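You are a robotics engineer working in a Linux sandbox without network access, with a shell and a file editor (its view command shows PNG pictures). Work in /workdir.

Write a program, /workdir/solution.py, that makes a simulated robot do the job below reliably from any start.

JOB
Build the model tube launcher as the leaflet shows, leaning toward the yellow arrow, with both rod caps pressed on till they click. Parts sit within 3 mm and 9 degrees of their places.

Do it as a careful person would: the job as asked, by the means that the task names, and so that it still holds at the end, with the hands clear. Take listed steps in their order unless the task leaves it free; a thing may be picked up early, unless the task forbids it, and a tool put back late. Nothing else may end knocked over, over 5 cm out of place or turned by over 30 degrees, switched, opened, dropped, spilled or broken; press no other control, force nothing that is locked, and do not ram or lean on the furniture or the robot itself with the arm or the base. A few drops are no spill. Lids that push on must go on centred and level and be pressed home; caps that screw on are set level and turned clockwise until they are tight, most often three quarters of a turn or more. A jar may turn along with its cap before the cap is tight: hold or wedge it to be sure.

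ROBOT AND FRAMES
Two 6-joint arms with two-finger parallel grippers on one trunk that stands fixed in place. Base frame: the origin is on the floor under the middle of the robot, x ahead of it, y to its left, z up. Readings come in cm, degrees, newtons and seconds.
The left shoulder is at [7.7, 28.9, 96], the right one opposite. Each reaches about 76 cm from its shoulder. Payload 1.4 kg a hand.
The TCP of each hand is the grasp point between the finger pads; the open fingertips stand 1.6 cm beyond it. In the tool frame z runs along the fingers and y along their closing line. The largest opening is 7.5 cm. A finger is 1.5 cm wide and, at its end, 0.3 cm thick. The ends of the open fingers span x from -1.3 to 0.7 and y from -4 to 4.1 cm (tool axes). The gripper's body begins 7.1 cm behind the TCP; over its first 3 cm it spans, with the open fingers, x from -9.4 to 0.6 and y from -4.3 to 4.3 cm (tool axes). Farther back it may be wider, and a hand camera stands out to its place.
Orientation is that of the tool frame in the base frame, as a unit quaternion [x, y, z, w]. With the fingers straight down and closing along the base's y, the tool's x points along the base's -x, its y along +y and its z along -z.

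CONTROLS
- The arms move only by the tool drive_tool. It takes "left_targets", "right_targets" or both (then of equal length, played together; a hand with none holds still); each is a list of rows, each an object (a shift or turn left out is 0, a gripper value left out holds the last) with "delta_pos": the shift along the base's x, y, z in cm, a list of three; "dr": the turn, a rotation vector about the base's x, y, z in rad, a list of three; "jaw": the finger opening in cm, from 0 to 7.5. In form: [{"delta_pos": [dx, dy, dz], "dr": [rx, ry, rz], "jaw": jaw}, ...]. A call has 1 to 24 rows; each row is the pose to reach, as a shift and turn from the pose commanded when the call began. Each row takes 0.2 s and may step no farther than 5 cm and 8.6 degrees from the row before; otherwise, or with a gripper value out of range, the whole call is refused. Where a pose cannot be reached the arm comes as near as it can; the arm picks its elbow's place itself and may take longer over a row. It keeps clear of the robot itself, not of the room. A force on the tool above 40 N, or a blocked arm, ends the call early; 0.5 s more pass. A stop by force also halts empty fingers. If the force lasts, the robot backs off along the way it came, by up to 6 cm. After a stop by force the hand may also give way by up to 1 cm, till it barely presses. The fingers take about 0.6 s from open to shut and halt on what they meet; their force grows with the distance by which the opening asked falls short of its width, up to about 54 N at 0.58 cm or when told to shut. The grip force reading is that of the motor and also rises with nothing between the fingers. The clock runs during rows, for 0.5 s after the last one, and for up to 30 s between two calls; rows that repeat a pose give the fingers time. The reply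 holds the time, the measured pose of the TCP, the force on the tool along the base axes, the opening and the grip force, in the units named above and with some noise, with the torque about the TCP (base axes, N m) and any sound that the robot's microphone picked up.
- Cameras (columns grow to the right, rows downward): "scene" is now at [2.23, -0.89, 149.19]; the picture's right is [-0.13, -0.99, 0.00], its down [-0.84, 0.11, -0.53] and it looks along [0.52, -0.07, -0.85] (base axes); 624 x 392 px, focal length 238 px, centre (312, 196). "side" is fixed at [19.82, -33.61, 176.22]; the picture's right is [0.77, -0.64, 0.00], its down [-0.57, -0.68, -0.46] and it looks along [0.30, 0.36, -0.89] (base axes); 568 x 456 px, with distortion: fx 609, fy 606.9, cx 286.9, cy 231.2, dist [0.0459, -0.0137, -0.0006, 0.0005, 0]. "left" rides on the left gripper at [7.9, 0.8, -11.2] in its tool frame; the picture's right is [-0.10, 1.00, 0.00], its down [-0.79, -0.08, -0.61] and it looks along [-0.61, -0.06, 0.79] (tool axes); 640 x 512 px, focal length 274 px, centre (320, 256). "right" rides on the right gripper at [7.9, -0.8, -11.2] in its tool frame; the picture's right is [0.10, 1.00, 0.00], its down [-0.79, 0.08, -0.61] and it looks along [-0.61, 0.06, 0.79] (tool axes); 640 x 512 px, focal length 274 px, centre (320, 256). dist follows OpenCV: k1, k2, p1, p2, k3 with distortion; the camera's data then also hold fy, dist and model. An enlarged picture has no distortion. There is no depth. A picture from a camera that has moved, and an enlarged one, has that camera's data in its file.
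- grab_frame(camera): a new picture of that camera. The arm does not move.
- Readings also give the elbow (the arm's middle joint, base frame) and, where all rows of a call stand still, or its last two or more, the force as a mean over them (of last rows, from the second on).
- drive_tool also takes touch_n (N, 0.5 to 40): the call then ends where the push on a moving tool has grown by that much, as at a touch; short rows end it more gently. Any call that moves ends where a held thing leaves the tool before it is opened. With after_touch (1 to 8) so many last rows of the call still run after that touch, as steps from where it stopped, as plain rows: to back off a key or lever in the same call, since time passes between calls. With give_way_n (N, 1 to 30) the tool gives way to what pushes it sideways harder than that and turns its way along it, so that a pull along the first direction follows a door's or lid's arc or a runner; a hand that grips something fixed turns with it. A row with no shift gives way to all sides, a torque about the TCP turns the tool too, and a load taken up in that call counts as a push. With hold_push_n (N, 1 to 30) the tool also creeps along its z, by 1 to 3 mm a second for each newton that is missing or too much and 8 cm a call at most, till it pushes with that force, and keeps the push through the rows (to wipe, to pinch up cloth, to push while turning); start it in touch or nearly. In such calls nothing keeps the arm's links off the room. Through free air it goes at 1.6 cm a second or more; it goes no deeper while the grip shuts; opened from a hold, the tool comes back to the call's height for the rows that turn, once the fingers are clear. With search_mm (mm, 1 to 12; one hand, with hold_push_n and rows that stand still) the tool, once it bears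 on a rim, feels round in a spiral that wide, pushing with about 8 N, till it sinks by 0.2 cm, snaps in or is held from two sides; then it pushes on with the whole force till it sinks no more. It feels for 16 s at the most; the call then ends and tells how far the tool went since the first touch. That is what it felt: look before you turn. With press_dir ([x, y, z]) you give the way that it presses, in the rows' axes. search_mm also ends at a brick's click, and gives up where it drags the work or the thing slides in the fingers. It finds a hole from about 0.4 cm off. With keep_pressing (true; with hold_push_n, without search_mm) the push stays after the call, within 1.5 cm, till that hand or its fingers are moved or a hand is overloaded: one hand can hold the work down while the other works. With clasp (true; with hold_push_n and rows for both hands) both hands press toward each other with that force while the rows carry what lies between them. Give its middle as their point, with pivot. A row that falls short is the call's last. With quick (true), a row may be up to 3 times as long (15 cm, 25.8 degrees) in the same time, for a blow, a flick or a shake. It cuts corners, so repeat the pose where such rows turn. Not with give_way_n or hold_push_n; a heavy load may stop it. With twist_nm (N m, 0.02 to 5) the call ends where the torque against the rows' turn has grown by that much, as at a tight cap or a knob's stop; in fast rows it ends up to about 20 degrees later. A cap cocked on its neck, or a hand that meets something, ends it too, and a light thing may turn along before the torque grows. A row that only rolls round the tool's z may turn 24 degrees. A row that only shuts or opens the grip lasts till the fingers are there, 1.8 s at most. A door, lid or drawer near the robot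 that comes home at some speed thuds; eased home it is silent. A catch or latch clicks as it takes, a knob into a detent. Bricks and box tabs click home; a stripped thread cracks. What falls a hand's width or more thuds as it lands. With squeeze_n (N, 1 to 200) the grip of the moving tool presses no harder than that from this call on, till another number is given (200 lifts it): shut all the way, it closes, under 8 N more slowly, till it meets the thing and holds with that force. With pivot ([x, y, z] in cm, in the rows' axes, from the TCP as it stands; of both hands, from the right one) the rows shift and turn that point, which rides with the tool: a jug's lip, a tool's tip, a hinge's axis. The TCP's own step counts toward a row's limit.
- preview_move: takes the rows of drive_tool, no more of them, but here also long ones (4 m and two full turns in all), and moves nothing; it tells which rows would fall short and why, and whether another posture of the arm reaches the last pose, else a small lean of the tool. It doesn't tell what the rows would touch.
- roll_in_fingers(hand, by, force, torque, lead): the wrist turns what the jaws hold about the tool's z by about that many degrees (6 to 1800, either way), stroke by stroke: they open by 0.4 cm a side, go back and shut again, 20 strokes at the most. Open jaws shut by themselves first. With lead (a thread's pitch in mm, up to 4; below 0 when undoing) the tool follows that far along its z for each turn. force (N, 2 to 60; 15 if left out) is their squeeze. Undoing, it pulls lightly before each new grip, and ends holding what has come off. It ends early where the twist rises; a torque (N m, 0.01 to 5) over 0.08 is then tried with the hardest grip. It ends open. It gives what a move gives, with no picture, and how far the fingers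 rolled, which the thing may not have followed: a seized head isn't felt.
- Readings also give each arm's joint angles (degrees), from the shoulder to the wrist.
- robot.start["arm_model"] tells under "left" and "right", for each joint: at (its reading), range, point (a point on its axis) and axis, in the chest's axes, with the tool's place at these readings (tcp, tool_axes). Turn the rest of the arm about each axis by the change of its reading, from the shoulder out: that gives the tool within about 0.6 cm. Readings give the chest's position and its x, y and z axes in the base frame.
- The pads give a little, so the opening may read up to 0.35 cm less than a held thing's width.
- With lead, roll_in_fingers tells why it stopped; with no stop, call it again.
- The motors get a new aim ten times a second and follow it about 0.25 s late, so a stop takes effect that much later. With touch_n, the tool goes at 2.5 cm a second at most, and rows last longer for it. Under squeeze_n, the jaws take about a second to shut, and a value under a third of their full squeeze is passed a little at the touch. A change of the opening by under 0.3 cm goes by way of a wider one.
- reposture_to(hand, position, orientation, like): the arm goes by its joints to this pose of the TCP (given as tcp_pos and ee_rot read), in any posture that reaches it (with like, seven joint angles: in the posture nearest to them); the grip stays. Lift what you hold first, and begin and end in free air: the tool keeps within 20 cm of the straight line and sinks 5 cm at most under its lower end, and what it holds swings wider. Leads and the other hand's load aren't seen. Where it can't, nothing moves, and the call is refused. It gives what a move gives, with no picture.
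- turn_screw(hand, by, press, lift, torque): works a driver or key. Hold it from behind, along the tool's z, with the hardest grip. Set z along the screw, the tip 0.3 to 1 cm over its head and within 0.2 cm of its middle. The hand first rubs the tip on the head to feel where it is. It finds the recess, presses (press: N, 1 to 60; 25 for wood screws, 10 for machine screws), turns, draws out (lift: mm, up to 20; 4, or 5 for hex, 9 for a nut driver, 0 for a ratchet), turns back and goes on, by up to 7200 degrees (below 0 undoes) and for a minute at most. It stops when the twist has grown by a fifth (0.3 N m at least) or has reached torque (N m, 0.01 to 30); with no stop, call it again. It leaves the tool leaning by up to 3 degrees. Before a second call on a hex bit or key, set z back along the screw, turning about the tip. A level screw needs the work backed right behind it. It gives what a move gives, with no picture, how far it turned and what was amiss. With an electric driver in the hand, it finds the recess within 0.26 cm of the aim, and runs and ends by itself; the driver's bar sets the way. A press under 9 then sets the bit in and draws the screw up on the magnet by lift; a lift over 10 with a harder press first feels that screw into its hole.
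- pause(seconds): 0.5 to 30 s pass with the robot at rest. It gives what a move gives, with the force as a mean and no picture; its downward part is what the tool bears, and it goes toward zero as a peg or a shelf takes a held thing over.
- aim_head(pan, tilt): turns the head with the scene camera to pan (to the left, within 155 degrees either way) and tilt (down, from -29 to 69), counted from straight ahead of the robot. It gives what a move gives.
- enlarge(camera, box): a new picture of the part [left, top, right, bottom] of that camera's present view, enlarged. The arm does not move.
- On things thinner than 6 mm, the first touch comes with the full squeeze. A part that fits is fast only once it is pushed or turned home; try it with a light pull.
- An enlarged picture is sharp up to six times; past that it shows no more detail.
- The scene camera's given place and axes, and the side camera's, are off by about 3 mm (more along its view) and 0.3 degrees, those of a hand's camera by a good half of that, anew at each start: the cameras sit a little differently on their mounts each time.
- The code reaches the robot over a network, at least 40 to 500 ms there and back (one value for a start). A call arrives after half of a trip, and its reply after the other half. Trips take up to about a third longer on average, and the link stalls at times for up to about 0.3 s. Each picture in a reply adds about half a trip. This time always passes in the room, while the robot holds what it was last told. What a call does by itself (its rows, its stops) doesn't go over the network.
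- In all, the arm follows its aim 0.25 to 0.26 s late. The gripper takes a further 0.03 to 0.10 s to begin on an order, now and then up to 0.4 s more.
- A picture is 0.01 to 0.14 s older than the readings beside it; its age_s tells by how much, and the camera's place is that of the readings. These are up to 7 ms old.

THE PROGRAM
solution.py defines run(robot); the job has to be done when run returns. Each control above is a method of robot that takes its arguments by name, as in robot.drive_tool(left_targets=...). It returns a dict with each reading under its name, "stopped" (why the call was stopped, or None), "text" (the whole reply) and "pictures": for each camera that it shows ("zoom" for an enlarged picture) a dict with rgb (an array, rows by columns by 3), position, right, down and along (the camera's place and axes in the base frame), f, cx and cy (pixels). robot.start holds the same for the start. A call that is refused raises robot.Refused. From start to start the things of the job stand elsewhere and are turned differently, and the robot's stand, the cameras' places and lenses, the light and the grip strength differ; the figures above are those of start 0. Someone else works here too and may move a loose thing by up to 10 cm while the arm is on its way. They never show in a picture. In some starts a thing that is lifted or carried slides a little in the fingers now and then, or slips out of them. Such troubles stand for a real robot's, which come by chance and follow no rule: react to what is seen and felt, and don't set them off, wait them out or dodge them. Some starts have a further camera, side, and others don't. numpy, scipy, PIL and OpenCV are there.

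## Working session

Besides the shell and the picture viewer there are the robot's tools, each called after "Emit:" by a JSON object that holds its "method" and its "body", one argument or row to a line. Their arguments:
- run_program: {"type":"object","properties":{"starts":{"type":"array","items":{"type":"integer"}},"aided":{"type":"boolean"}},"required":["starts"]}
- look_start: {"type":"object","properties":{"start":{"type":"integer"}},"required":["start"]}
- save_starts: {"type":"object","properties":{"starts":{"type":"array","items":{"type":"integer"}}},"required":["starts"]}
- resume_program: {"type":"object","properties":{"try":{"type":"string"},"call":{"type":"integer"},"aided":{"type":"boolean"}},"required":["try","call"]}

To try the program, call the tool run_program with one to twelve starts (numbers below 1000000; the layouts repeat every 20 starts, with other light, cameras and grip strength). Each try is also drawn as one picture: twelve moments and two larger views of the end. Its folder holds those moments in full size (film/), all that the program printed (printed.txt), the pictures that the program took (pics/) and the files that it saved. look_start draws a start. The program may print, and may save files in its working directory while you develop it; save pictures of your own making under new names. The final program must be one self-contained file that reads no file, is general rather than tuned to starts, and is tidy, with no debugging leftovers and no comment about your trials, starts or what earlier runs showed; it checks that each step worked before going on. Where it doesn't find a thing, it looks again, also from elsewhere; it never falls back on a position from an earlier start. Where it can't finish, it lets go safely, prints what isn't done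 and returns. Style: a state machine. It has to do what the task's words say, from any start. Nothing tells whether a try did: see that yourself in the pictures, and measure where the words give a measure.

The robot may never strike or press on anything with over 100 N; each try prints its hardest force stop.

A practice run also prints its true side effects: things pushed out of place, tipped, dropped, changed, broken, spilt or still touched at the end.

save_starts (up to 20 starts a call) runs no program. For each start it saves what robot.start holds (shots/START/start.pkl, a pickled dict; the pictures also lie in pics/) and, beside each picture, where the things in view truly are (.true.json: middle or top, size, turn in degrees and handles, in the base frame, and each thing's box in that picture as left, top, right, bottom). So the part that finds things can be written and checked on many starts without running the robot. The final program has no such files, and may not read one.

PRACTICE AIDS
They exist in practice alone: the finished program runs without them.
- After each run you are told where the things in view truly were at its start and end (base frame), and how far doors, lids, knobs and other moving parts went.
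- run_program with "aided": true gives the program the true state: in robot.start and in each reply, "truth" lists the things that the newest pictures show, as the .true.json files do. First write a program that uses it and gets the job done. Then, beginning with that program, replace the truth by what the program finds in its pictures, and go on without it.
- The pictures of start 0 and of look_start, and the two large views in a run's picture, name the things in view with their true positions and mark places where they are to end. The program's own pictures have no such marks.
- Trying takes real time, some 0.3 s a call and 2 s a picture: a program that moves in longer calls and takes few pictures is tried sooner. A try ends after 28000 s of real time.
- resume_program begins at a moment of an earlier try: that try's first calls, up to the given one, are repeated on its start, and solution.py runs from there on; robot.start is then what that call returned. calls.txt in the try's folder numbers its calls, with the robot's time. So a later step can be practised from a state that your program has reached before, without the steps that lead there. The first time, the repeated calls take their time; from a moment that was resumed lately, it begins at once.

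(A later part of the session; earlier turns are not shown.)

```bash
cd /workdir; cat dev/p1_geom.py dev/p2_models.py
```

```text
"""Builds the model tube launcher with two arms, guided by the head and hand cameras.

Every part has a small solid model whose edges are fitted to the pictures. The arms'
own readings are only good to some millimetres and degrees, so each grasp and each
fit is aimed by where the hand's camera sees the part and its place.
Lengths are in cm, angles in degrees unless a rotation vector is meant.
"""
from itertools import product

import cv2
import numpy as np
from scipy.spatial import ConvexHull
from scipy.spatial.transform import Rotation

inv = np.linalg.inv
norm = np.linalg.norm
X, Y, Z = np.eye(3)


# ---------------------------------------------------------------- poses

def turn(vector):
    """Rotation matrix of a rotation vector (rad)."""
    return cv2.Rodrigues(np.asarray(vector, float))[0]


def turn_vector(matrix):
    return Rotation.from_matrix(matrix[:3, :3]).as_rotvec()


def pose(rotation=np.eye(3), position=(0, 0, 0)):
    out = np.eye(4)
    out[:3, :3] = rotation
    out[:3, 3] = position
    return out


def shift(x=0.0, y=0.0, z=0.0):
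    return pose(position=(x, y, z))


def spin(axis, degrees):
    return pose(turn(np.radians(degrees) * np.asarray(axis)))


def apply(transform, points):
    return np.asarray(points, float) @ transform[:3, :3].T + transform[:3, 3]


def unit(vector):
    vector = np.asarray(vector, float)
    return vector / np.maximum(norm(vector, axis=-1, keepdims=True), 1e-12)


def angle(a, b):
    return np.degrees(np.arccos(np.clip(unit(a) @ unit(b), -1, 1)))


def swing(a, b):
    """The least rotation that takes direction a to direction b."""
    return turn(unit(np.cross(a, b)) * np.radians(angle(a, b)))


def difference(goal, start):
    """The shift and the rotation vector, in the outer frame, that lead from start to goal."""
    return np.r_[goal[:3, 3] - start[:3, 3], turn_vector(goal[:3, :3] @ start[:3, :3].T)]


def heading(transform):
    return np.degrees(np.arctan2(transform[1, 0], transform[0, 0]))


# ---------------------------------------------------------------- solid models

class Shape:
    """Points along a thing's edges, and the convex solids that it is made of."""

    def __init__(self):
        self.point = np.zeros((0, 3))
        self.tangent = np.zeros((0, 3))
        self.faces = np.zeros((0, 2, 3))
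        self.cones = []
        self.solids = []

    def _edge(self, point, tangent, first, second):
        point, tangent, first, second = np.broadcast_arrays(point, tangent, first, second)
        self.point = np.vstack([self.point, point])
        self.tangent = np.vstack([self.tangent, unit(tangent)])
        self.faces = np.vstack([self.faces, np.stack([first, second], 1)])

    def line(self, a, b, first, second, pitch=0.25):
        a, b = np.asarray(a, float), np.asarray(b, float)
        count = max(2, int(round(norm(b - a) / pitch)))
        along = (np.arange(count)[:, None] + 0.75) / (count + 0.5)
        self._edge(a + along * (b - a), b - a, first, second)
        return self

    def solid(self, corners):
        corners = np.asarray(corners, float)
        planes = np.unique(ConvexHull(corners).equations.round(5), axis=0)
        middle = corners.mean(0)
        self.solids.append((planes, middle, norm(corners - middle, axis=1).max()))
        return self

    def block(self, lower, upper, pitch=0.25):
        """A convex block between two outlines of equally many corners."""
        lower, upper = np.asarray(lower, float), np.asarray(upper, float)
        middle = (lower.mean(0) + upper.mean(0)) / 2

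        def outward(a, b, c):
            normal = unit(np.cross(b - a, c - a))
            return normal * np.sign(normal @ (a - middle))

        count = len(lower)
        sides = [outward(lower[i], lower[(i + 1) % count], upper[i]) for i in range(count)]
        for i, side in enumerate(sides):
            j = (i + 1) % count
            self.line(lower[i], lower[j], side, outward(*lower[:3]), pitch)
            self.line(upper[i], upper[j], side, outward(*upper[:3]), pitch)
            self.line(lower[i], upper[i], side, sides[i - 1], pitch)
        return self.solid(np.vstack([lower, upper]))

    def circle(self, x, y, z, radius, first=(0, 1), second=(0, 1), count=24):
        """A rim about z; the normals of the faces that meet in it are (radial, axial)."""
        radial = ring(1.0, 0.0, count)
        self._edge(radial * radius + (x, y, z), np.cross(Z, radial),
                   first[0] * radial + first[1] * Z, second[0] * radial + second[1] * Z)
        return self

    def lathe(self, profile, rims, y=0.0, count=24):
        """A convex round body from (radius, z) pairs; rims lists those that show as edges."""
        steps = np.diff(np.asarray(profile, float), axis=0)
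        normals = [(0, -1)] + [unit((dz, -dr)) for dr, dz in steps] + [(0, 1)]
        for i in rims:
            self.circle(0, y, profile[i][1], profile[i][0], normals[i], normals[i + 1], count)
        for (r0, z0), (r1, z1) in zip(profile, profile[1:]):
            self.cones.append((np.array([0, y, z0]), np.array([0, y, z1]), r0, r1))
        return self.solid(np.vstack([ring(r, z, 12) + y * Y for r, z in profile]))

    def add(self, other, place=np.eye(4)):
        rotation = place[:3, :3]
        self._edge(apply(place, other.point), other.tangent @ rotation.T,
                   other.faces[:, 0] @ rotation.T, other.faces[:, 1] @ rotation.T)
        self.cones += [(apply(place, a), apply(place, b), r0, r1) for a, b, r0, r1 in other.cones]
        self.solids += [(planes @ inv(place), apply(place, middle), radius)
                        for planes, middle, radius in other.solids]
        return self

    def outline(self, eye):
        """Points and tangents of the edges and outlines that show from eye."""
        sight = unit(eye - self.point)
        facing = np.einsum('nkc,nc->nk', self.faces, sight)
        sliver = (facing.min(1) > 0) & (facing.min(1) < 0.06)
        shown = (facing.max(1) > 0.06) & ~sliver
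        points, tangents = [self.point[shown]], [self.tangent[shown]]
        for a, b, r0, r1 in self.cones:
            length = norm(b - a)
            axis = (b - a) / length
            height = (eye - a) @ axis
            across = eye - a - height * axis
            cosine = (r0 + (r1 - r0) * height / length) / max(norm(across), 1e-6)
            if abs(cosine) >= 0.98:
                continue
            count = max(2, int(round(length / 0.18)))
            along = (np.arange(count)[:, None] + 0.5) / count
            for side in (-1, 1):
                radial = cosine * unit(across) + side * np.sqrt(1 - cosine ** 2) * np.cross(axis, unit(across))
                start, end = a + r0 * radial, b + r1 * radial
                points.append(start + along * (end - start))
                tangents.append(np.tile(unit(end - start), (count, 1)))
        points, tangents = np.vstack(points), np.vstack(tangents)
        free = ~self.hides(points, eye, -0.03)
        return points[free], tangents[free]

    def hides(self, points, eye, margin):
        """Which points lie behind (or in) this thing, grown by margin, as seen from eye."""
        hidden = np.zeros(len(points), bool)
        rays = eye - points
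        sight = unit(rays)
        for planes, middle, radius in self.solids:
            near = np.flatnonzero(norm(np.cross(middle - points, sight), axis=1) < radius + abs(margin))
            depth = points[near] @ planes[:, :3].T + planes[:, 3] - margin
            rate = rays[near] @ planes[:, :3].T
            rate[np.abs(rate) < 1e-9] = 1e-9
            reach = -depth / rate
            enter = np.where(rate < 0, reach, 0).max(1, initial=0)
            leave = np.where(rate > 0, reach, 1).min(1, initial=1)
            hidden[near[enter < leave]] = True
        return hidden


def ring(radius, z, count):
    angles = (np.arange(count) + 0.5) * 2 * np.pi / count
    return np.column_stack([radius * np.cos(angles), radius * np.sin(angles), np.full(count, z)])


def square(half_x, half_y, z):
    return [(-half_x, -half_y, z), (half_x, -half_y, z), (half_x, half_y, z), (-half_x, half_y, z)]


# ---------------------------------------------------------------- the kit and the hand

DOWN = pose(np.diag([-1.0, 1.0, -1.0]))
SLOPE = shift(z=2.366) @ spin(Y, -25)
PINCH = shift(-0.25, 0, 1.0)
PEG_FOOT, PEG_TOP = 4.5, 5.9
ROD_Y, ROD_LENGTH = 5.6, 6.2
BREECH, SPACER, GUIDE, CAP, TUBE = 1.4, 2.6, 1.0, 1.7, 10.4
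STACK = BREECH + SPACER + GUIDE
TUBE_FOOT = 0.3
RACK_HOLES = [(x, y) for x in (-3, 3) for y in (-4.8, 0, 4.8)]
ARROW = [(-6.3, 0, 1.22), (-4.9, -1.2, 1.22), (-4.9, 1.2, 1.22)]


def mount_shape():
    shape = Shape().block(square(6.5, 7.5, 0), square(6.5, 7.5, 1.2), 0.4)
    shape.lathe([(4.39, 1.2), (4.39, 1.8)], [0, 1], count=56)
    shape.block(ring(3.4, 1.8, 8), ring(2.8, PEG_FOOT, 8))
    shape.block(square(0.5, 0.5, PEG_FOOT), square(0.5, 0.5, 5.6), 0.15)
    shape.block(square(0.5, 0.5, 5.6), square(0.35, 0.35, PEG_TOP), 0.15)
    for i in range(3):
        shape.line(ARROW[i - 1], ARROW[i], Z, Z, 0.2)
    return shape


def cradle_shape():
    foot = square(2.5, 6.5, 0)
    top = [(x, y, SLOPE[2, 3] + x * SLOPE[2, 0] / SLOPE[0, 0]) for x, y, _ in foot]
    rods = Shape()
    for y in (-ROD_Y, ROD_Y):
        rods.lathe([(0.3, 0), (0.3, ROD_LENGTH - 0.3), (0.135, ROD_LENGTH)], [0, 1, 2], y, 12)
    return Shape().block(foot, top).add(rods, SLOPE)


def plate_shape(height):
    shape = Shape().block(square(2.8, 6.5, 0), square(2.8, 6.5, height))
    for y in (-3, 0, 3):
        shape.circle(-1.5, y, height, 0.75, count=20).circle(1.5, y, height, 0.75, count=20)
    return shape.circle(0, -ROD_Y, height, 0.35, count=12).circle(0, ROD_Y, height, 0.35, count=12)


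def spacer_shape():
    return Shape().lathe([(0.75, 0), (0.75, SPACER)], [0, 1], count=36).circle(0, 0, SPACER, 0.35)


def cap_shape():
    return Shape().lathe([(0.8, 0), (0.8, 1.5), (0.6, CAP)], [0, 1, 2], count=36)


def tube_shape(width=1.4, rims=(0, 4)):
    profile = [(0.46, 0), (width / 2, 0.3), (width / 2, 9.2), (0.385 * width, 9.9), (0.155, TUBE)]
    return Shape().lathe(profile, rims, count=36).circle(0, 0, 9.18, 0.7, (1, 0), (1, 0), 36)


def rack_shape():
    shape = Shape().block(square(4.7, 6.5, 0), square(4.7, 6.5, 2.2), 0.4)
    for x, y in RACK_HOLES:
        shape.circle(x, y, 2.2, 0.78)
    return shape


def finger_cuts(opening, side):
    """Outlines of a finger in the tool's frame, from its tip back."""
    inner = side * (opening / 2 + 0.1)
    return [np.array([(back, inner, z), (front, inner, z), (front, inner + side * thick, z),
                      (back, inner + side * thick, z)])
            for z, back, front, thick in ((1.6, -1.09, 0.55, 0.2), (-1.16, -2.99, 0.6, 0.65),
                                          (-4.5, -5.15, 0.64, 2.0), (-6.5, -6.45, 0.66, 2.4))]


def hand_shape(opening):
    """The fingers and the gripper's body in the tool's frame."""
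    shape = Shape().solid(np.array(square(5, 5.5, -6.3) + square(5, 5.5, -10)) - 4.4 * X)
    for side in (-1, 1):
        cuts = finger_cuts(opening, side)
        for a, b in zip(cuts, cuts[1:]):
            shape.solid(np.vstack([a, b]))
        for a, b in zip(cuts[:2], cuts[1:3]):
            shape.line(a[0], b[0], -X, -side * Y, 0.15).line(a[2], b[2], X, X, 0.15)
        shape.line(cuts[0][1], cuts[0][2], X, X, 0.05)
    return shape


def hand_points(opening):
    """Points on the fingers and under the gripper's body and camera, to test for room."""
    points = [[(x, y, -7.1) for x in np.linspace(-9.4, 0.6, 8) for y in np.linspace(-4.3, 4.3, 7)],
              [(x, y, -9.5) for x in (4, 6, 8, 10) for y in (-2.2, 0, 2.2)]]
    for side in (-1, 1):
        cuts = finger_cuts(opening, side)
        for a, b in zip(cuts, cuts[1:]):
            edges = np.linspace(a, b, 4)
            points.append(np.linspace(edges[:, [0, 3]], edges[:, [1, 2]], 4).reshape(-1, 3))
    return np.vstack(points)
```

```bash
cd /workdir; cat dev/p3_fit.py dev/p4_arm.py
```

```text
# ---------------------------------------------------------------- fitting models to pictures

GLARE = 0.55  # px by which a blurred edge seems to lie toward its dark side


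class Picture:
    """A picture with its camera. Poses called 'seen' are in this camera's frame."""

    def __init__(self, data):
        self.rgb = np.asarray(data['rgb'], np.float32)
        self.f = float(data['f'])
        self.centre = np.array([data['cx'], data['cy']], float) - 0.5
        axes = np.column_stack([data['right'], data['down'], data['along']])
        self.camera = pose(Rotation.from_matrix(axes).as_matrix(), data['position'])
        self.size = np.array(self.rgb.shape[1::-1])
        self.smooth = cv2.GaussianBlur(self.rgb, (0, 0), 0.8)
        self.blockers, self.maps = [], {}

    def pixels(self, points):
        points = np.asarray(points, float)
        return points[..., :2] / np.maximum(points[..., 2:], 0.5) * self.f + self.centre

    def rays(self, pixels):
        flat = (np.asarray(pixels, float) - self.centre) / self.f
        return np.concatenate([flat, np.ones_like(flat[..., :1])], -1)

    def inside(self, pixels, border=3):
        return np.all((pixels >= border) & (pixels < self.size - border), -1)

    def box(self, points, margin):
        """The part of this picture to enlarge so that these points show with margin cm round them."""
        pixels = self.pixels(points)
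        border = margin * self.f / max(np.median(points[:, 2]), 5)
        low, high = np.maximum(pixels.min(0) - border, 0), np.minimum(pixels.max(0) + border, self.size)
        size = self.size * np.clip(((high - low) / self.size).max(), 1 / 6, 1)
        corner = np.clip((low + high - size) / 2, 0, self.size - size)
        return np.r_[corner, corner + size].tolist()

    def colours(self, pixels):
        pixels = np.asarray(pixels, np.float32)
        grid = pixels.reshape(len(pixels), -1, 2)
        out = cv2.remap(self.smooth, grid, None, cv2.INTER_LINEAR, borderMode=cv2.BORDER_REPLICATE)
        return out.reshape(pixels.shape[:-1] + (3,))

    def edges(self, shape, seen, blockers=()):
        """The model's edge points that show: in the camera's frame, in pixels, and their normals."""
        points, tangents = shape.outline(inv(seen)[:3, 3])
        points, tangents = apply(seen, points), tangents @ seen[:3, :3].T
        pixels = self.pixels(points)
        along = self.pixels(points + 0.01 * tangents) - pixels
        keep = self.inside(pixels) & (points[:, 2] > 2) & (norm(along, axis=1) * points[:, 2] > 0.002 * self.f)
        for other, place, margin in blockers:
            back = inv(place)
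            keep[keep] = ~other.hides(apply(back, points[keep]), back[:3, 3], margin)
        along = unit(along[keep])
        return points[keep], pixels[keep], np.column_stack([along[:, 1], -along[:, 0]])

    def edge_offsets(self, pixels, normals, reach):
        """How far along its normal each point is from the likeliest edge, and that edge's contrast."""
        steps = np.arange(-int(reach) - 3, int(reach) + 4)
        along = normals[:, ::-1] * (-1, 1)
        line = pixels[:, None] + steps[:, None] * normals[:, None]
        profile = sum(self.colours(line + k * along[:, None]) for k in (-1.5, 0, 1.5)) / 3
        level = norm(profile, axis=2)
        slope = norm(profile[:, 2:] - profile[:, :-2], axis=2)
        contrast = slope / (level[:, 1:-1] + 60)
        left, middle, right = slope[:, :-2], slope[:, 1:-1], slope[:, 2:]
        peak = (middle > left) & (middle >= right) & (contrast[:, 1:-1] > 0.02)
        place = steps[2:-2] + 0.5 * (left - right) / np.minimum(left - 2 * middle + right, -1e-6)
        place += GLARE * (level[:, 4:] - level[:, :-4]) / (level[:, 4:] + level[:, :-4] + 10)
        merit = peak * np.sqrt(np.minimum(contrast[:, 1:-1], 0.25)) * np.exp(-(steps[2:-2] / (reach + 0.5)) ** 2)
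        rows, best = np.arange(len(pixels)), merit.argmax(1)
        found = merit[rows, best] > 0
        return np.where(found, place[rows, best], 99.0), found * contrast[rows, best + 1]

    def edge_maps(self, scale):
        """For eight directions, how much a shrunken picture shows an edge across that direction."""
        if scale not in self.maps:
            small = cv2.resize(self.smooth, None, fx=1 / scale, fy=1 / scale, interpolation=cv2.INTER_AREA)
            level = norm(small, axis=2) + 60
            gx, gy = (cv2.Sobel(small, cv2.CV_32F, *d) / 4 for d in ((1, 0), (0, 1)))
            whole = np.sqrt((gx ** 2 + gy ** 2).sum(2)) + 1e-3
            strength = np.clip((whole / level - 0.02) / 0.08, 0, 1)
            layers = []
            for a in np.arange(8) * np.pi / 8:
                share = norm(gx * float(np.cos(a)) + gy * float(np.sin(a)), axis=2) / whole
                layer = cv2.dilate(strength * share ** 10, np.ones((2, 2)))
                layer = cv2.GaussianBlur(layer, (0, 0), 0.9)
                layers.append(layer - 0.7 * cv2.blur(layer, (15, 15)))
            self.maps[scale] = layers
        return self.maps[scale]


class Fit:
    """A fitted pose: share of the model's edge points that lie on edges, and how many those are."""

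    def __init__(self, picture, seen, share=0.0, count=0):
        self.seen, self.place, self.share, self.count = seen, picture.camera @ seen, share, count

    @property
    def merit(self):
        return self.share * self.count


def refine(picture, shape, seen, blockers=(), expected=None, pivot=(0, 0, 0),
           sigma=(4, 4, 4, 1, 1, 1), reaches=(8, 6, 4, 3, 2, 2)):
    """Moves a model onto the edges near it.

    It is drawn toward the expected pose; sigma tells how far that may be off, in degrees about
    and cm along the model's axes through pivot.
    """
    expected = seen if expected is None else expected
    frame = expected @ shift(*pivot)
    back = inv(frame)
    stiffness = np.diag(1 / np.r_[np.radians(sigma[:3]), sigma[3:]] ** 2)
    for reach in reaches:
        points, pixels, normals = picture.edges(shape, seen, blockers)
        if len(points) < 8:
            return Fit(picture, seen)
        offsets, contrast = picture.edge_offsets(pixels, normals, reach)
        pull = np.column_stack([normals, -(normals * points[:, :2]).sum(1) / points[:, 2]])
        pull = (pull * picture.f / points[:, 2:]) @ frame[:3, :3]
        rates = np.hstack([np.cross(apply(back, points), pull), pull])
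        off = back @ seen @ inv(expected) @ frame
        off = np.r_[turn_vector(off), off[:3, 3]]
        step = np.zeros(6)
        for width in np.array([1.0, 0.6, 0.4, 0.3]) * reach:
            weight = 0.5 * np.minimum(contrast / 0.08, 1) / (1 + ((offsets - rates @ step) / width) ** 2) ** 2
            normal = rates.T @ (rates * weight[:, None]) + stiffness
            step = np.linalg.solve(normal, rates.T @ (weight * offsets) - stiffness @ off)
        seen = frame @ pose(turn(step[:3]), step[3:]) @ back @ seen
    on_edge = np.abs(offsets - rates @ step) < 0.9
    return Fit(picture, seen, on_edge.mean(), int(on_edge.sum()))


def match(picture, shape, guesses, reach, blockers=(), keep=3):
    """Slides each guessed pose over the picture by up to reach cm; gives the best few poses."""
    found = []
    for seen in guesses:
        points, pixels, normals = picture.edges(shape, seen, blockers)
        if len(points) < 8:
            continue
        middle = points.mean(0)
        scale = int(np.clip(round(np.sqrt(pixels.var(0).sum()) / 35), 1, 4))
        layers = picture.edge_maps(scale)
        span = max(2, int(reach * picture.f / middle[2] / scale))
        height, width = layers[0].shape
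        every = max(1, len(points) // 160)
        cells = ((pixels[::every] + 0.5) / scale).round().astype(int)
        ways = (np.arctan2(normals[::every, 1], normals[::every, 0]) * 8 / np.pi).round().astype(int) % 8
        score = np.zeros((2 * span + 1, 2 * span + 1), np.float32)
        for (u, v), way in zip(cells - span, ways):
            patch = layers[way][max(v, 0):min(v + 2 * span + 1, height), max(u, 0):min(u + 2 * span + 1, width)]
            top, left = max(-v, 0), max(-u, 0)
            score[top:top + patch.shape[0], left:left + patch.shape[1]] += patch
        for _ in range(2):
            v, u = np.unravel_index(score.argmax(), score.shape)
            target = picture.rays(picture.pixels(middle) + scale * (np.array([u, v]) - span))
            found.append((score[v, u] / len(cells), pose(swing(middle, target)) @ seen))
            score[max(v - 4, 0):v + 5, max(u - 4, 0):u + 5] = -np.inf
    found.sort(key=lambda item: -item[0])
    return [seen for _, seen in found[:keep]]


def search(picture, shape, expected, reach, blockers=(), rolls=(-2.5, 0, 2.5), **prior):
    """Finds a model that may be up to reach cm to the side of where it is expected."""
    starts = [expected]
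    points = picture.edges(shape, expected, blockers)[0]
    if reach and len(points) >= 8:
        middle = points.mean(0)
        guesses = [shift(*(middle * depth)) @ spin(unit(middle), roll) @ expected
                   for roll in rolls for depth in (-0.04, 0, 0.04)]
        starts += match(picture, shape, guesses, reach, blockers)
    return max((refine(picture, shape, seen, blockers, expected, **prior) for seen in starts),
               key=lambda fit: fit.merit)


def locate(picture, shape, places, reach=0.0, blockers=(), **options):
    """The best fit near any of these places. They and the blockers (shape, place, margin) are in the base frame."""
    back = inv(picture.camera)
    blockers = picture.blockers + [(other, back @ place, margin) for other, place, margin in blockers]
    return max((search(picture, shape, back @ place, reach, blockers, **options) for place in places),
               key=lambda fit: fit.merit)


# ---------------------------------------------------------------- arms

class Trouble(Exception):
    """A step did not go as it should."""


class Arm:
    """One arm, steered joint by joint so that the friction of each joint is allowed for.

    A motor comes to rest short of its order: by centre + band when it went up, by
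    centre - band when it went down. The joint's angle q trails the motor's by the play
    of its gear. The robot does not tell its present order, so that is estimated too.
    """
    JOINTS = [0, 1, 3, 4, 5, 6]
    CENTRE = np.array([0, -0.35, -0.2, -0.2, 0, 0])
    BAND = np.array([0.36, 1.8, 1.0, 1.3, 1.0, 0.78])
    SCATTER = np.array([0.07, 0.17, 0.28, 0.3, 0.2, 0.17])
    PLAY = np.array([0.12, 0.08, 0.02, 0.02, 0.07, 0.05])
    STIFFNESS = np.array([80, 80, 80, 10, 10, 10])
    STRAIGHTEST_ELBOW = 35

    def __init__(self, robot, side):
        self.robot, self.side = robot, side
        model = robot.start['arm_model'][side]
        chest = pose(np.transpose(robot.start['chest axes']), robot.start['chest position'])
        self.zero = np.array(model['at'])[self.JOINTS]
        self.low, self.high = (np.array(model['range'])[self.JOINTS] + (5, -5)).T
        self.low[2] = self.STRAIGHTEST_ELBOW
        self.pivots = apply(chest, np.array(model['point'])[self.JOINTS])
        self.axes = unit(np.array(model['axis'])[self.JOINTS] @ chest[:3, :3].T)
        self.home = chest @ pose(Rotation.from_matrix(np.transpose(model['tool_axes'])).as_matrix(), model['tcp'])
        self.offset, self.origin, self.q, self.sounds = np.zeros(6), np.zeros(3), self.zero, ''
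        self.read(robot.start)
        self.lens = Picture(robot.start['pictures'][side])
        self.eye = inv(self.tool) @ self.lens.camera
        self.centre, self.band = self.CENTRE, self.BAND
        self.doubt = np.diag(np.r_[0.15 * self.BAND, 0.12 * self.BAND, np.zeros(6)]) ** 2
        self.forget_order()

    # ---- kinematics

    def chain(self, q):
        """The tool's pose at these joint angles, and its shift and turn (rad) per degree of each."""
        frame, pivots, axes = np.eye(4), [], []
        for pivot, axis, change in zip(self.pivots, self.axes, q - self.zero):
            pivots.append(apply(frame, pivot))
            axes.append(frame[:3, :3] @ axis)
            rotation = turn(axis * np.radians(change))
            frame = frame @ pose(rotation, pivot - rotation @ pivot)
        tool = frame @ self.home
        return tool, np.radians(np.vstack([np.cross(axes, tool[:3, 3] - pivots).T, np.transpose(axes)]))

    def actual(self, q):
        """As chain, but allowing for the errors of the readings."""
        tool, rates = self.chain(q + self.offset)
        return shift(*self.origin) @ tool, rates

    def correct(self, tool):
        """Learns from the tool's true pose: its turn is put down to the wrist, the rest to a shift."""
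        for _ in range(4):
            believed, rates = self.actual(self.q)
            self.offset[3:] += np.linalg.solve(rates[3:, 3:], difference(tool, believed)[3:])
        self.origin += difference(tool, self.tool)[:3]

    def solve(self, goal, q=None):
        """Joint angles for a pose of the tool; out of reach, its position counts for more than its turn."""
        q = self.q if q is None else q
        scale = np.array([1, 1, 1, 5, 5, 5])
        for _ in range(40):
            tool, rates = self.actual(q)
            error, rates = difference(goal, tool) * scale, rates * scale[:, None]
            for _ in range(2):
                step = np.linalg.solve(rates.T @ rates + 2e-5 * np.eye(6), rates.T @ error)
                rates[:, ((q <= self.low) & (step < 0)) | ((q >= self.high) & (step > 0))] = 0
            q = np.clip(q + step * min(1, 15 / np.abs(step).max(initial=1)), self.low, self.high)
            if np.abs(step).max() < 0.003:
                break
        return q

    def reaches(self, goal, margin=5):
        """Whether the arm gets there with no joint near its limit."""
        q = self.solve(goal, np.array([0, 35, 80, 45, 90, 0.0]))
        return np.all((q > self.low + margin) & (q < self.high - margin))

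    @property
    def tool(self):
        return self.actual(self.q)[0]

    @property
    def camera(self):
        return self.tool @ self.eye

    def line(self, goal, q, pace):
        """Joint angles from q along the straight way to goal, at about pace cm a row, easing to a stop."""
        tool = self.actual(q)[0]
        gap = difference(goal, tool)
        length = max(norm(gap[:3]), np.degrees(norm(gap[3:])) / 2, np.abs(self.solve(goal, q) - q).max() / 1.6)
        count = int(1.5 * length / pace) + 2
        path = []
        for share in np.sin(np.arange(1, count + 1) / count * np.pi / 2):
            q = self.solve(pose(turn(share * gap[3:]) @ tool[:3, :3], tool[:3, 3] + share * gap[:3]), q)
            path.append(q)
        return path

    # ---- readings and friction

    def read(self, reply):
        q = np.array(reply[self.side + '_joint angles'])[self.JOINTS]
        told = pose(Rotation.from_quat(reply[self.side + '_ee_rot']).as_matrix(), reply[self.side + '_tcp_pos'])
        tool, rates = self.chain(q)
        weight = np.array([4, 4, 4, 50, 50, 50])
        rates = rates * weight[:, None]
        self.motor = q + np.linalg.solve(rates.T @ rates + np.eye(6), rates.T @ (difference(told, tool) * weight))
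        self.q = np.clip(self.q, self.motor - self.PLAY, self.motor + self.PLAY)
        self.sounds += str(reply.get('heard') or '')
        self.opening = reply[self.side + '_opening']

    def load(self, q):
        """By what factor each joint's friction has grown: the shoulder's grows with the arm's reach."""
        reach = norm((apply(self.chain(q)[0], (0, 0, -12)) - self.pivots[0])[:2])
        return np.array([1, 0.15 + 0.85 * reach / 42, 1, 1, 1, 1])

    def forget_order(self):
        """At the start and after a stop, the order is only known to lie near where the arm is."""
        rates = self.chain(self.motor)[1]
        self.order = self.motor + self.centre
        self.doubt[12:], self.doubt[:, 12:] = 0, 0
        self.doubt[12:, 12:] = rates * self.BAND ** 2 @ rates.T

    def learn(self, ways, roughness):
        """A Kalman step on the centres, the bands and the error of the order's pose."""
        back, leads = inv(self.chain(self.motor)[1]), ways * self.load(self.motor)
        rows = np.hstack([np.eye(6), np.diag(leads), back])
        surprises = self.order - self.motor - self.centre - self.band * leads
        change = np.zeros(18)
        for j in np.flatnonzero(ways):
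            spread = rows[j] @ self.doubt @ rows[j] + (roughness * self.SCATTER[j]) ** 2
            gain, most = self.doubt @ rows[j] / spread, 2 * np.sqrt(spread)
            change += gain * np.clip(surprises[j] - rows[j] @ change, -most, most)
            self.doubt -= np.outer(gain, rows[j] @ self.doubt)
        self.centre, self.band = self.centre + change[:6], self.band + change[6:12]
        self.order = self.order - back @ change[12:]
        self.doubt[:6, :6] += np.diag(0.05 * self.SCATTER) ** 2

    # ---- moving

    def drive(self, rows, order, **options):
        """Runs rows that end at this joint order."""
        reply = self.robot.drive_tool(**{self.side + '_targets': rows}, **options)
        self.read(reply)
        self.order = order
        reason = reply['stopped'] or next((name for name in reply if 'out of reach' in name), None)
        if reason:
            self.forget_order()
            raise Trouble(f'the {self.side} arm stopped: {reason}')

    def play(self, orders, jaw=None):
        """Sends joint orders, one to a row; steps too long for a row are split."""
        steps, last = [], self.order
        for order in np.clip(orders, self.low - 4, self.high + 4):
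            gap = difference(self.chain(order)[0], self.chain(last)[0])
            count = int(max(norm(gap[:3]) / 4.3, np.degrees(norm(gap[3:])) / 7.6)) + 1
            steps += list(np.linspace(last, order, count + 1)[1:])
            last = order
        for batch in np.array_split(steps, (len(steps) + 23) // 24):
            start = self.chain(self.order)[0]
            gaps = [difference(self.chain(order)[0], start) for order in batch]
            rows = [{'delta_pos': gap[:3].tolist(), 'dr': gap[3:].tolist()} for gap in gaps]
            if jaw is not None:
                rows[0]['jaw'] = float(jaw)
            self.drive(rows, batch[-1])

    def move(self, *goals, pace=3.0, free=True, jaw=None):
        """Goes straight from goal to goal, leading each joint by its friction and play."""
        orders, last, motor = [], self.q, self.motor
        for goal in goals:
            path = np.vstack([last, self.line(goal, last, pace)])
            moving = np.ptp(path, axis=0) > 0.07
            ways = np.sign(np.diff(path, axis=0)) * moving
            ways = np.vstack([0.9 * ways[0], ways])
            motors = np.where(moving, path + self.PLAY * ways, motor)
            orders += list(motors + self.centre + self.band * ways * [self.load(q) for q in path])
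            turning = np.select([ways[-1] > 0, ways[-1] < 0], [path.min(0), path.max(0)], last)
            last, motor = np.where(moving, path[-1], last), motors[-1]
        self.play(orders + orders[-1:], jaw)
        self.q = np.clip(turning, self.motor - self.PLAY, self.motor + self.PLAY)
        if free:
            steady = (np.abs(last - turning) > 0.25) & np.all(ways == ways[-1] * np.abs(ways), axis=0)
            self.learn(ways[-1] * steady, 1 if len(orders) < 12 else 2.5)

    def travel(self, height, goal, *further, **options):
        """Goes up to at least this height, across, down to goal, and on to the further poses."""
        top = max(height, goal[2, 3])
        up, over = shift(z=max(top - self.tool[2, 3], 0)) @ self.tool, shift(z=top - goal[2, 3]) @ goal
        goals, last = [], self.tool
        for place in (up, over, goal, *further):
            if norm(difference(place, last)) > 0.3 or place is goal and not goals:
                goals.append(place)
                last = place
        self.move(*goals, pace=3.5, **options)

    def distance(self, goal):
        return norm(goal[:3, 3] - self.tool[:3, 3])

    def push(self, point, force):
        """Stays where it is and bears on what a point of the tool touches with this force (N)."""
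        tool, rates = self.actual(self.q)
        moves = rates[:3] + np.cross(rates[3:].T, tool[:3, :3] @ point).T
        torque = np.degrees(force @ moves) / 100
        bend = np.degrees(torque / self.STIFFNESS)
        order = self.motor + self.centre + bend + np.clip(bend, -self.band, self.band)
        self.play(list(np.linspace(self.order, order, 6)[1:]) + [order])

    def set_jaw(self, opening, squeeze=200):
        """Lets the joints go slack, then opens or shuts the fingers."""
        order = self.motor + self.centre
        if np.abs(order - self.order).max() > 4:
            self.play([order])
        gap = difference(self.chain(order)[0], self.chain(self.order)[0])
        row = {'delta_pos': gap[:3].tolist(), 'dr': gap[3:].tolist()}
        self.drive([row, {**row, 'jaw': float(opening)}, row], order, squeeze_n=squeeze)

    def look(self, points, margin=0.8):
        """A picture by the hand's camera, enlarged round these points."""
        reply = self.robot.enlarge(camera=self.side, box=self.lens.box(apply(inv(self.camera), points), margin))
        self.sounds += str(reply.get('heard') or '')
        picture = Picture(reply['pictures']['zoom'])
        picture.camera = self.camera
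        picture.blockers = [(hand_shape(self.opening), inv(self.eye), 0.12)]
        return picture
```

```bash
cd /workdir; cat dev/p5_find.py dev/dbg.py dev/build.sh dev/sl.py dev/st.py
```

```text
# ---------------------------------------------------------------- finding things on the table

class Kind:
    """A sort of part: its model, its colour and points that show it, and how it is gripped.

    Grips are poses of the tool in the part's frame; width is what the fingers then span.
    """

    def __init__(self, name, shape, colour, marks, grips=(), width=0.0, symmetry=360):
        self.name, self.shape, self.colour, self.marks = name, shape, colour, np.array(marks, float)
        self.grips, self.width, self.symmetry = grips, width, symmetry
        self.round, self.jaw = symmetry == 0, min(width + 2.0, 7.5)
        self.size = np.ptp(shape.point[:, :2], axis=0).min()
        self.height = shape.point[:, 2].max()
        self.top = self.height if self.round else shape.point[np.abs(shape.point[:, 1]) < 3, 2].max()


def grip(yaw, lean, height):
    """Fingers from above, leaning toward their camera, that pinch a part's axis at this height."""
    return shift(z=height) @ spin(Z, yaw) @ spin(Y, -lean) @ DOWN @ inv(PINCH)


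def plate_kind(name, height, colour):
    marks = [(x, y, height) for x in (-2, 0, 2) for y in (-4.6, -1.5, 1.5, 4.6)]
    return Kind(name, plate_shape(height), colour, marks, [grip(yaw, 15, 0.95) for yaw in (-90, 90)], 5.6, 180)


def tube_kind(colour):
    return Kind(colour + ' tube', tube_shape(), colour, [(0, 0, z) for z in (6.5, 7.0, 7.5, 8.0)],
                [grip(0, 30, 8.0)], 1.4, 0)


MOUNT = Kind('mount', mount_shape(), 'green', ring(2.0, PEG_FOOT, 8))
RACK = Kind('rack', rack_shape(), 'wood', square(4.2, 2.4, 2.2), symmetry=180)
CRADLE = Kind('cradle', cradle_shape(), 'green', apply(SLOPE, square(1.8, 4, 0) + square(1, 2, 0)),
              [grip(yaw, 20, 1.0) for yaw in (-90, 90)], 5.0)
BREECH_PLATE = plate_kind('breech plate', BREECH, 'grey')
GUIDE_PLATE = plate_kind('guide plate', GUIDE, 'white')
SPACERS = Kind('spacer', spacer_shape(), 'yellow', [(0, 0, z) for z in (0.6, 0.9, 1.2)],
               [grip(0, 25, 1.7)], 1.5, 0)
CAPS = Kind('rod cap', cap_shape(), 'black', np.vstack([ring(0.4, 0.4, 4), ring(0.4, 1.4, 4)]),
            [grip(0, 25, 1.15)], 1.6, 0)
TUBES = RED_TUBE, BLUE_TUBE = tube_kind('red'), tube_kind('blue')


def painted(picture, rgb, colour):
    """Which of these colours of the picture count as the named one."""
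    r, g, b = np.moveaxis(rgb, -1, 0)
    level = (r + g + b) / np.percentile(picture.smooth[::8, ::8].sum(2), 65)
    neutral = (r < 1.35 * b) & (b < 1.45 * r)
    return {'green': (g > 1.6 * r + 5) & (g > b),
            'yellow': (b < 0.42 * g) & (g > 0.62 * r) & (level > 0.15),
            'red': r > 2.5 * g + 10,
            'blue': (b > 1.15 * r + 5) & (b > 0.95 * g),
            'wood': (r > 1.3 * b) & (r > g) & (g > 1.1 * b),
            'black': (level < 0.4) & (r < 1.8 * b + 10) & (g < 1.6 * r + 5),
            'white': neutral & (level > 0.92),
            'grey': neutral & (level > 0.35) & (level < 0.92)}[colour]


def shows(picture, points, colour):
    """The share of these points (camera's frame) that have the named colour."""
    pixels = picture.pixels(points)
    return (painted(picture, picture.colours(pixels), colour) & picture.inside(pixels)).mean()


def swung(held, degrees):
    """A part's pose in the tool's frame after it has swung between the finger pads."""
    return PINCH @ spin(Y, degrees) @ inv(PINCH) @ held


def nose_slide(picture, seen):
    """How far a tube has slid along its axis, told by the dark outline of its nose."""
    slides = np.arange(-1.5, 1.0, 0.03)
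    side = unit(np.cross(Z, inv(seen)[:3, 3]))
    levels = []
    for grow in (-0.05, 0.05):
        flank = np.linspace((0.52, 9.86), (0.2, 10.26), 6) + grow * np.array([0.79, 0.61])
        points = np.array([r * way * side + z * Z for r, z in flank for way in (-1, 1)])
        levels.append(norm(picture.colours(picture.pixels(apply(seen, points + slides[:, None, None] * Z))), axis=2))
    contrast = (levels[1] - levels[0]) / (levels[1] + levels[0] + 60)
    score = np.sqrt(contrast.clip(0, 0.4)).mean(1)
    return slides[score.argmax()] if score.max() > 0.3 else 0.0


def tail_swing(picture, kind, held, eye):
    """How far a held tube has swung between the pads, told by where its colour ends at the tail."""
    swings = np.arange(-14, 14.1, 0.2)
    near = unit((inv(held) @ eye)[:3, 3] * (1, 1, 0))
    tail = [0.46 * near + side * np.cross(Z, near) for side in np.linspace(-0.2, 0.2, 5)]
    r, g, b = picture.colours([picture.pixels(apply(inv(eye) @ swung(held, a), tail)) for a in swings]).mean(1).T
    tint = r - g if kind is RED_TUBE else b - r
    drop = np.convolve(tint, np.repeat([-0.25, 0, 0.25], [4, 1, 4]), 'valid')
    return swings[4 + drop.argmax()] if drop.max() > max(0.2 * np.median(tint[:10]), 5) else 0.0


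def on_level(picture, pixel, level):
    """The point at this height that a pixel shows."""
    ray = picture.camera[:3, :3] @ picture.rays(pixel)
    return picture.camera[:3, 3] + ray * (level - picture.camera[2, 3]) / min(ray[2], -0.05)


def likely_spots(picture, kind, level, count):
    """Points at this height where the picture has the kind's colour and many edges."""
    distance = norm(on_level(picture, picture.centre, level) - picture.camera[:3, 3])
    size = min(kind.size, 6) * picture.f / distance
    edges = np.max(picture.edge_maps(1), axis=0).clip(0)
    colour = painted(picture, picture.smooth, kind.colour).astype(np.float32)
    cue = cv2.GaussianBlur(colour, (0, 0), size / 3) ** 2 * cv2.GaussianBlur(edges, (0, 0), size / 2)
    for _ in range(count):
        v, u = np.unravel_index(cue.argmax(), cue.shape)
        if cue[v, u] < 0.003:
            return
        cv2.circle(cue, (int(u), int(v)), int(size) + 1, 0, -1)
        yield on_level(picture, (u, v), level)


def standing(picture, kind, level, level_doubt=0.15):
    """The places where the picture shows this kind of part standing at this height, best first."""
    back, middle = inv(picture.camera), kind.marks.mean(0)
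    yaws = [0] if kind.round else np.arange(0, kind.symmetry, 10)
    found = []
    for spot in likely_spots(picture, kind, level + middle[2], 12):
        guesses = [back @ shift(*spot) @ spin(Z, yaw) @ shift(*-middle) for yaw in yaws]
        for seen in match(picture, kind.shape, guesses, min(kind.size / 2, 3.5), keep=4):
            spot = on_level(picture, picture.pixels(apply(seen, middle)), level + middle[2])
            guess = back @ shift(*spot) @ spin(Z, heading(picture.camera @ seen)) @ shift(*-middle)
            fit = refine(picture, kind.shape, guess, sigma=(0.3, 0.3, 0.1 if kind.round else 10, 2, 2, level_doubt),
                         reaches=(5, 4, 3, 2, 2))
            whole = picture.inside(picture.pixels(apply(fit.seen, kind.shape.point))).mean() > 0.95
            if whole and fit.share > 0.65 and shows(picture, apply(fit.seen, kind.marks), kind.colour) > 0.6:
                found.append((fit.share, fit.place))
    return distinct(found, kind.size)


def distinct(found, distance):
    """Of (merit, place) pairs, the best at each spot, best first."""
    kept = []
    for merit, place in sorted(found, key=lambda item: -item[0]):
        if all(norm(place[:3, 3] - other[:3, 3]) > distance for _, other in kept):
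            kept.append((merit, place))
    return kept


def upright(place):
    return shift(*place[:3, 3]) @ spin(Z, heading(place))




# ======== development layer
import os, pickle, traceback, time as _time
np.set_printoptions(precision=2, suppress=True, linewidth=170, sign=' ', floatmode='fixed')
_D = dict(n=0, im=None, pic=None, calls=0, log=[], state='', fits='', fitlog=[], job=None, clock=0, events=[])
def _fmt(d): return ' '.join('%.1f' % v for v in d[:3, 3] * 10).replace('-0.0', '0').replace('0.0 ', '0 ') + ' r ' + ' '.join('%.1f' % v for v in np.degrees(turn_vector(d))).replace('-0.0', '0')
def _flush():
    if _D['im'] is not None:
        cv2.putText(_D['im'], _D['tag'], (60, 16), 0, .55, (255, 0, 255), 1, cv2.LINE_AA)
        cv2.imwrite('f%03d.jpg' % _D['n'], _D['im'][..., ::-1], [1, 88]); _D['im'] = None
def _draw(pic, shape, seen, blockers):
    if _D['pic'] is not pic:
        _flush(); _D['pic'] = pic; _D['n'] = pic.number; _D['tag'] = _D['state']
    if _D['im'] is None: _D['im'] = np.ascontiguousarray(np.clip(pic.rgb, 0, 255).astype(np.uint8))
    _, px, n = pic.edges(shape, seen, blockers)
    if len(px):
        o, c = pic.edge_offsets(px, n, 2)
        for (u, v), oo in zip(px, o):
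            cv2.circle(_D['im'], (int(round(u*16)), int(round(v*16))), 14, (0,255,255) if abs(oo) < .9 else (255,0,0), -1, cv2.LINE_AA, 4)
_pinit = Picture.__init__
def _pi(self, data): _pinit(self, data); self.number = _D['calls']
Picture.__init__ = _pi
_locate = locate
def locate(picture, shape, places, reach=0.0, blockers=(), **k):
    fit = _locate(picture, shape, places, reach, blockers, **k); job = _D['job']; arm = job.arm; back = inv(picture.camera)
    if shape is not job.stack or len(job.built) < 2 or not job.todo: _draw(picture, shape, fit.seen, picture.blockers + [(o, back @ a, m) for o, a, m in blockers])
    _D['fitlog'].append(dict(call=_D['calls'], side=arm.side, q=arm.q.copy(), motor=arm.motor.copy(), order=arm.order.copy(), offset=arm.offset.copy(), eye=arm.eye, seen=fit.seen, share=fit.share, count=fit.count,
        state=_D['state'], n=len(shape.point), camera=picture.camera, built=len(job.built), expected=back @ places[0], opening=arm.opening, stack=shape is job.stack))
    d = inv(places[0]) @ fit.place
    _D['fits'] += ' (%s%.2f/%d %s)' % ('W' * (len(places) > 1), fit.share, fit.count, _fmt(d)) if k.get('reaches') is None else ' h%.2f' % fit.share
    return fit
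def _wrap(name):
    inner = getattr(Job, name)
    def outer(self, *a, **k):
        _D['fits'] = ''
        try: return inner(self, *a, **k)
        finally:
            r = self.relation() if name == 'observe' else inv(self.grip) @ inv(self.part) @ self.arm.tool
            print('  #%d %s' % (_D['calls'], name[:3]), _fmt(r), _D['fits']); _D['fits'] = ''
    setattr(Job, name, outer)
_tail = tail_swing
def tail_swing(*a):
    r = _tail(*a); _D['fits'] += ' sw%.1f' % r; return r
_nose = nose_slide
def nose_slide(*a):
    r = _nose(*a); _D['fits'] += ' sl%.1f' % (r * 10); return r
_wrap('observe'); _wrap('see_loose')
class _Robot:
    def __init__(s, robot): s.r = robot; s.start = robot.start; s.Refused = robot.Refused
    def __getattr__(s, name):
        def call(**k):
            _D['calls'] += 1; r = getattr(s.r, name)(**k); _D['clock'] = r.get('clock', _D['clock'])
            if any('out of reach' in k for k in r): print('  #%d SHORT' % _D['calls'], [v for k, v in r.items() if 'out of reach' in k])
            if r.get('stopped'): print('  #%d STOPPED' % _D['calls'], r['stopped']); _D['events'].append((_D['calls'], r['text']))
            if r.get('heard'): print('  #%d heard' % _D['calls'], repr(r['heard']))
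            if 'truth' in r: _D['truth'] = r['truth']
            if name == 'drive_tool': _D['reply'] = {k: v for k, v in r.items() if k not in ('pictures', 'text')}
            return r
        return call
_drive = Arm.drive
def _p(self, rows, order, **k):
    try: _drive(self, rows, order, **k)
    finally: _D['log'].append(dict(call=_D['calls'], side=self.side, order=self.order.copy(), q=self.q.copy(), motor=self.motor.copy(), fr=np.column_stack([self.centre, self.band]), state=_D['state'], rows=len(rows), r=_D['reply']))
Arm.drive = _p
_push = Arm.push
def _pu(self, point, force):
    _push(self, point, force); print('  #%d push' % _D['calls'], force, 'felt', _D['reply'].get(self.side + '_mean force'))
Arm.push = _pu
ARMKEYS = ('order', 'centre', 'band', 'doubt', 'offset', 'origin', 'eye', 'zero', 'low', 'high', 'pivots', 'axes', 'home')
def _states(job):
    for name in [n for n in vars(Job) if n in STATES]:
        def make(name, inner):
            def outer(self):
                _D['state'] = name + ' ' + (self.step.kind.name if self.todo else ''); _D['fits'] = ''
                if name not in ('approach', 'close', 'insert', 'release', 'check'):
                    print('#%d %s' % (_D['calls'], _D['state'] + ' t=%d' % _D['clock'] if name in ('choose', 'recover') else name), ('open %.2f' % self.arm.opening) if name in ('carry', 'recover') and self.arm else '')
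                if name == 'choose':
                    pickle.dump({k: v for k, v in vars(self).items() if k in ('mount', 'launcher', 'rack')} | dict(
                        loose={k.name: v for k, v in self.loose.items()}, built=len(self.built), arm=self.arm.side, start=self.robot.start, calls=_D['calls'], head=self.head and vars(self.head) | dict(maps={}),
                        arms=[{k: getattr(a, k) for k in ARMKEYS} for a in self.arms]), open('state%03d.pkl' % _D['calls'], 'wb'))
                    if len(self.built) >= STOP_AFTER: return None
                try: return inner(self)
                finally:
                    if _D['fits']: print('  #%d %s' % (_D['calls'], name), _D['fits'], 'twist %.1f' % self.twist if name == 'review' else '')
                    if name == 'survey': print('   loose', {k.name: [p[:3, 3].round(1).tolist() + [round(heading(p))] for p in v] for k, v in self.loose.items() if any(s.kind is k for s in self.todo)})
            outer.__name__ = name
            return outer
        setattr(Job, name, make(name, getattr(Job, name)))
STATES = 'find_mount survey calibrate choose approach close carry insert press release revisit check review square recover give_up look_around inspect turn_over'.split()
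def run(robot):
    import builtins, io
    out = io.StringIO(); globals()['print'] = lambda *a, **k: builtins.print(*a, file=out, **k)
    try: _run(robot)
    finally:
        open('log.txt', 'w').write(out.getvalue())
        builtins.print('\n'.join(l[:120] for l in out.getvalue().split('\n') if any(w in l for w in ('Trouble', 'Error', 'Not done', 'Done')))[-500:])
def _run(robot):
    rb = _Robot(robot)
    if RESUME: S = pickle.load(open(RESUME, 'rb')); rb.start = S['start']
    job = _D['job'] = Job(rb); _states(job)
    try:
        if RESUME:
            _D['calls'] = S['calls']; now = rb.pause(seconds=0.5); job.head = Picture.__new__(Picture); vars(job.head).update(S['head'] | dict(blockers=[]))
            job.mount, job.launcher, job.rack = S['mount'], S.get('launcher', S.get('cradle')), S['rack']; job.calibrated = True
            kinds = {k.name: k for k in globals().values() if isinstance(k, Kind)}
            job.loose = {kinds[k]: v for k, v in S['loose'].items()}
            job.built, job.todo = job.todo[:S['built']], job.todo[S['built']:]
            if job.built: job.stack = assembled(job.built)
            for a, d in zip(job.arms, S['arms']):
                vars(a).update(d); a.read(now)
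                if a.side == S['arm']: job.arm = a
            job.find_mount = job.choose
        job.run()
    except Exception:
        print(traceback.format_exc()[-900:])
    finally:
        _flush(); pickle.dump(_D['log'], open('log.pkl', 'wb')); pickle.dump(_D['fitlog'], open('fits.pkl', 'wb')); pickle.dump(_D['events'], open('events.pkl', 'wb'))
        for a in job.arms: print(a.side, 'offset', a.offset[3:], a.origin, 'eye', a.eye[:3, 3], 'fr', a.centre, a.band)
#!/bin/bash
# build.sh [stop_after] [resume state]   |  build.sh final
cd /workdir/dev
cat p1_geom.py p2_models.py p3_fit.py p4_arm.py p5_find.py p6_job.py > ../solution.py
if [ "$1" != final ]; then cat dbg.py >> ../solution.py; echo "STOP_AFTER = ${1:-99}; RESUME = '$2'" >> ../solution.py; fi
cd ..; python3 -c "import solution"
import sys,re
a,b=int(sys.argv[2]),int(sys.argv[3]); n=0
for l in open('/workdir/runs/%s/log.txt'%sys.argv[1]):
    m=re.match(r'\s*#(\d+)',l)
    if m: n=int(m.group(1))
    if a<=n<=b:
        l=l.rstrip()
        if len(sys.argv)>4: l=re.sub(r'\((W?[\d.]+)/\d+ [^)]*\)',r'\1',l)
        print(l[:200])
import sys,re,collections
for run in sys.argv[1:]:
    out='';n=0;H=[];part=None
    def flush():
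        global out
        if part: out+=' %s:%d%s'%(part[:2],len(H),''.join('(%d)'%a for a,b in zip(H,H[1:]) if b>a+1.5))
    for l in open('/workdir/runs/%s/log.txt'%run):
        m=re.match(r'#\d+ choose (\S*)',l)
        if m: flush(); part=m.group(1); H=[]
        m=re.match(r'\s+#\d+ obs (\S+) (\S+) (\S+)',l)
        if m: H.append(float(m.group(3)))
        if l.startswith('Trouble'): out+=' T!'
    print(run[4:],out)
```

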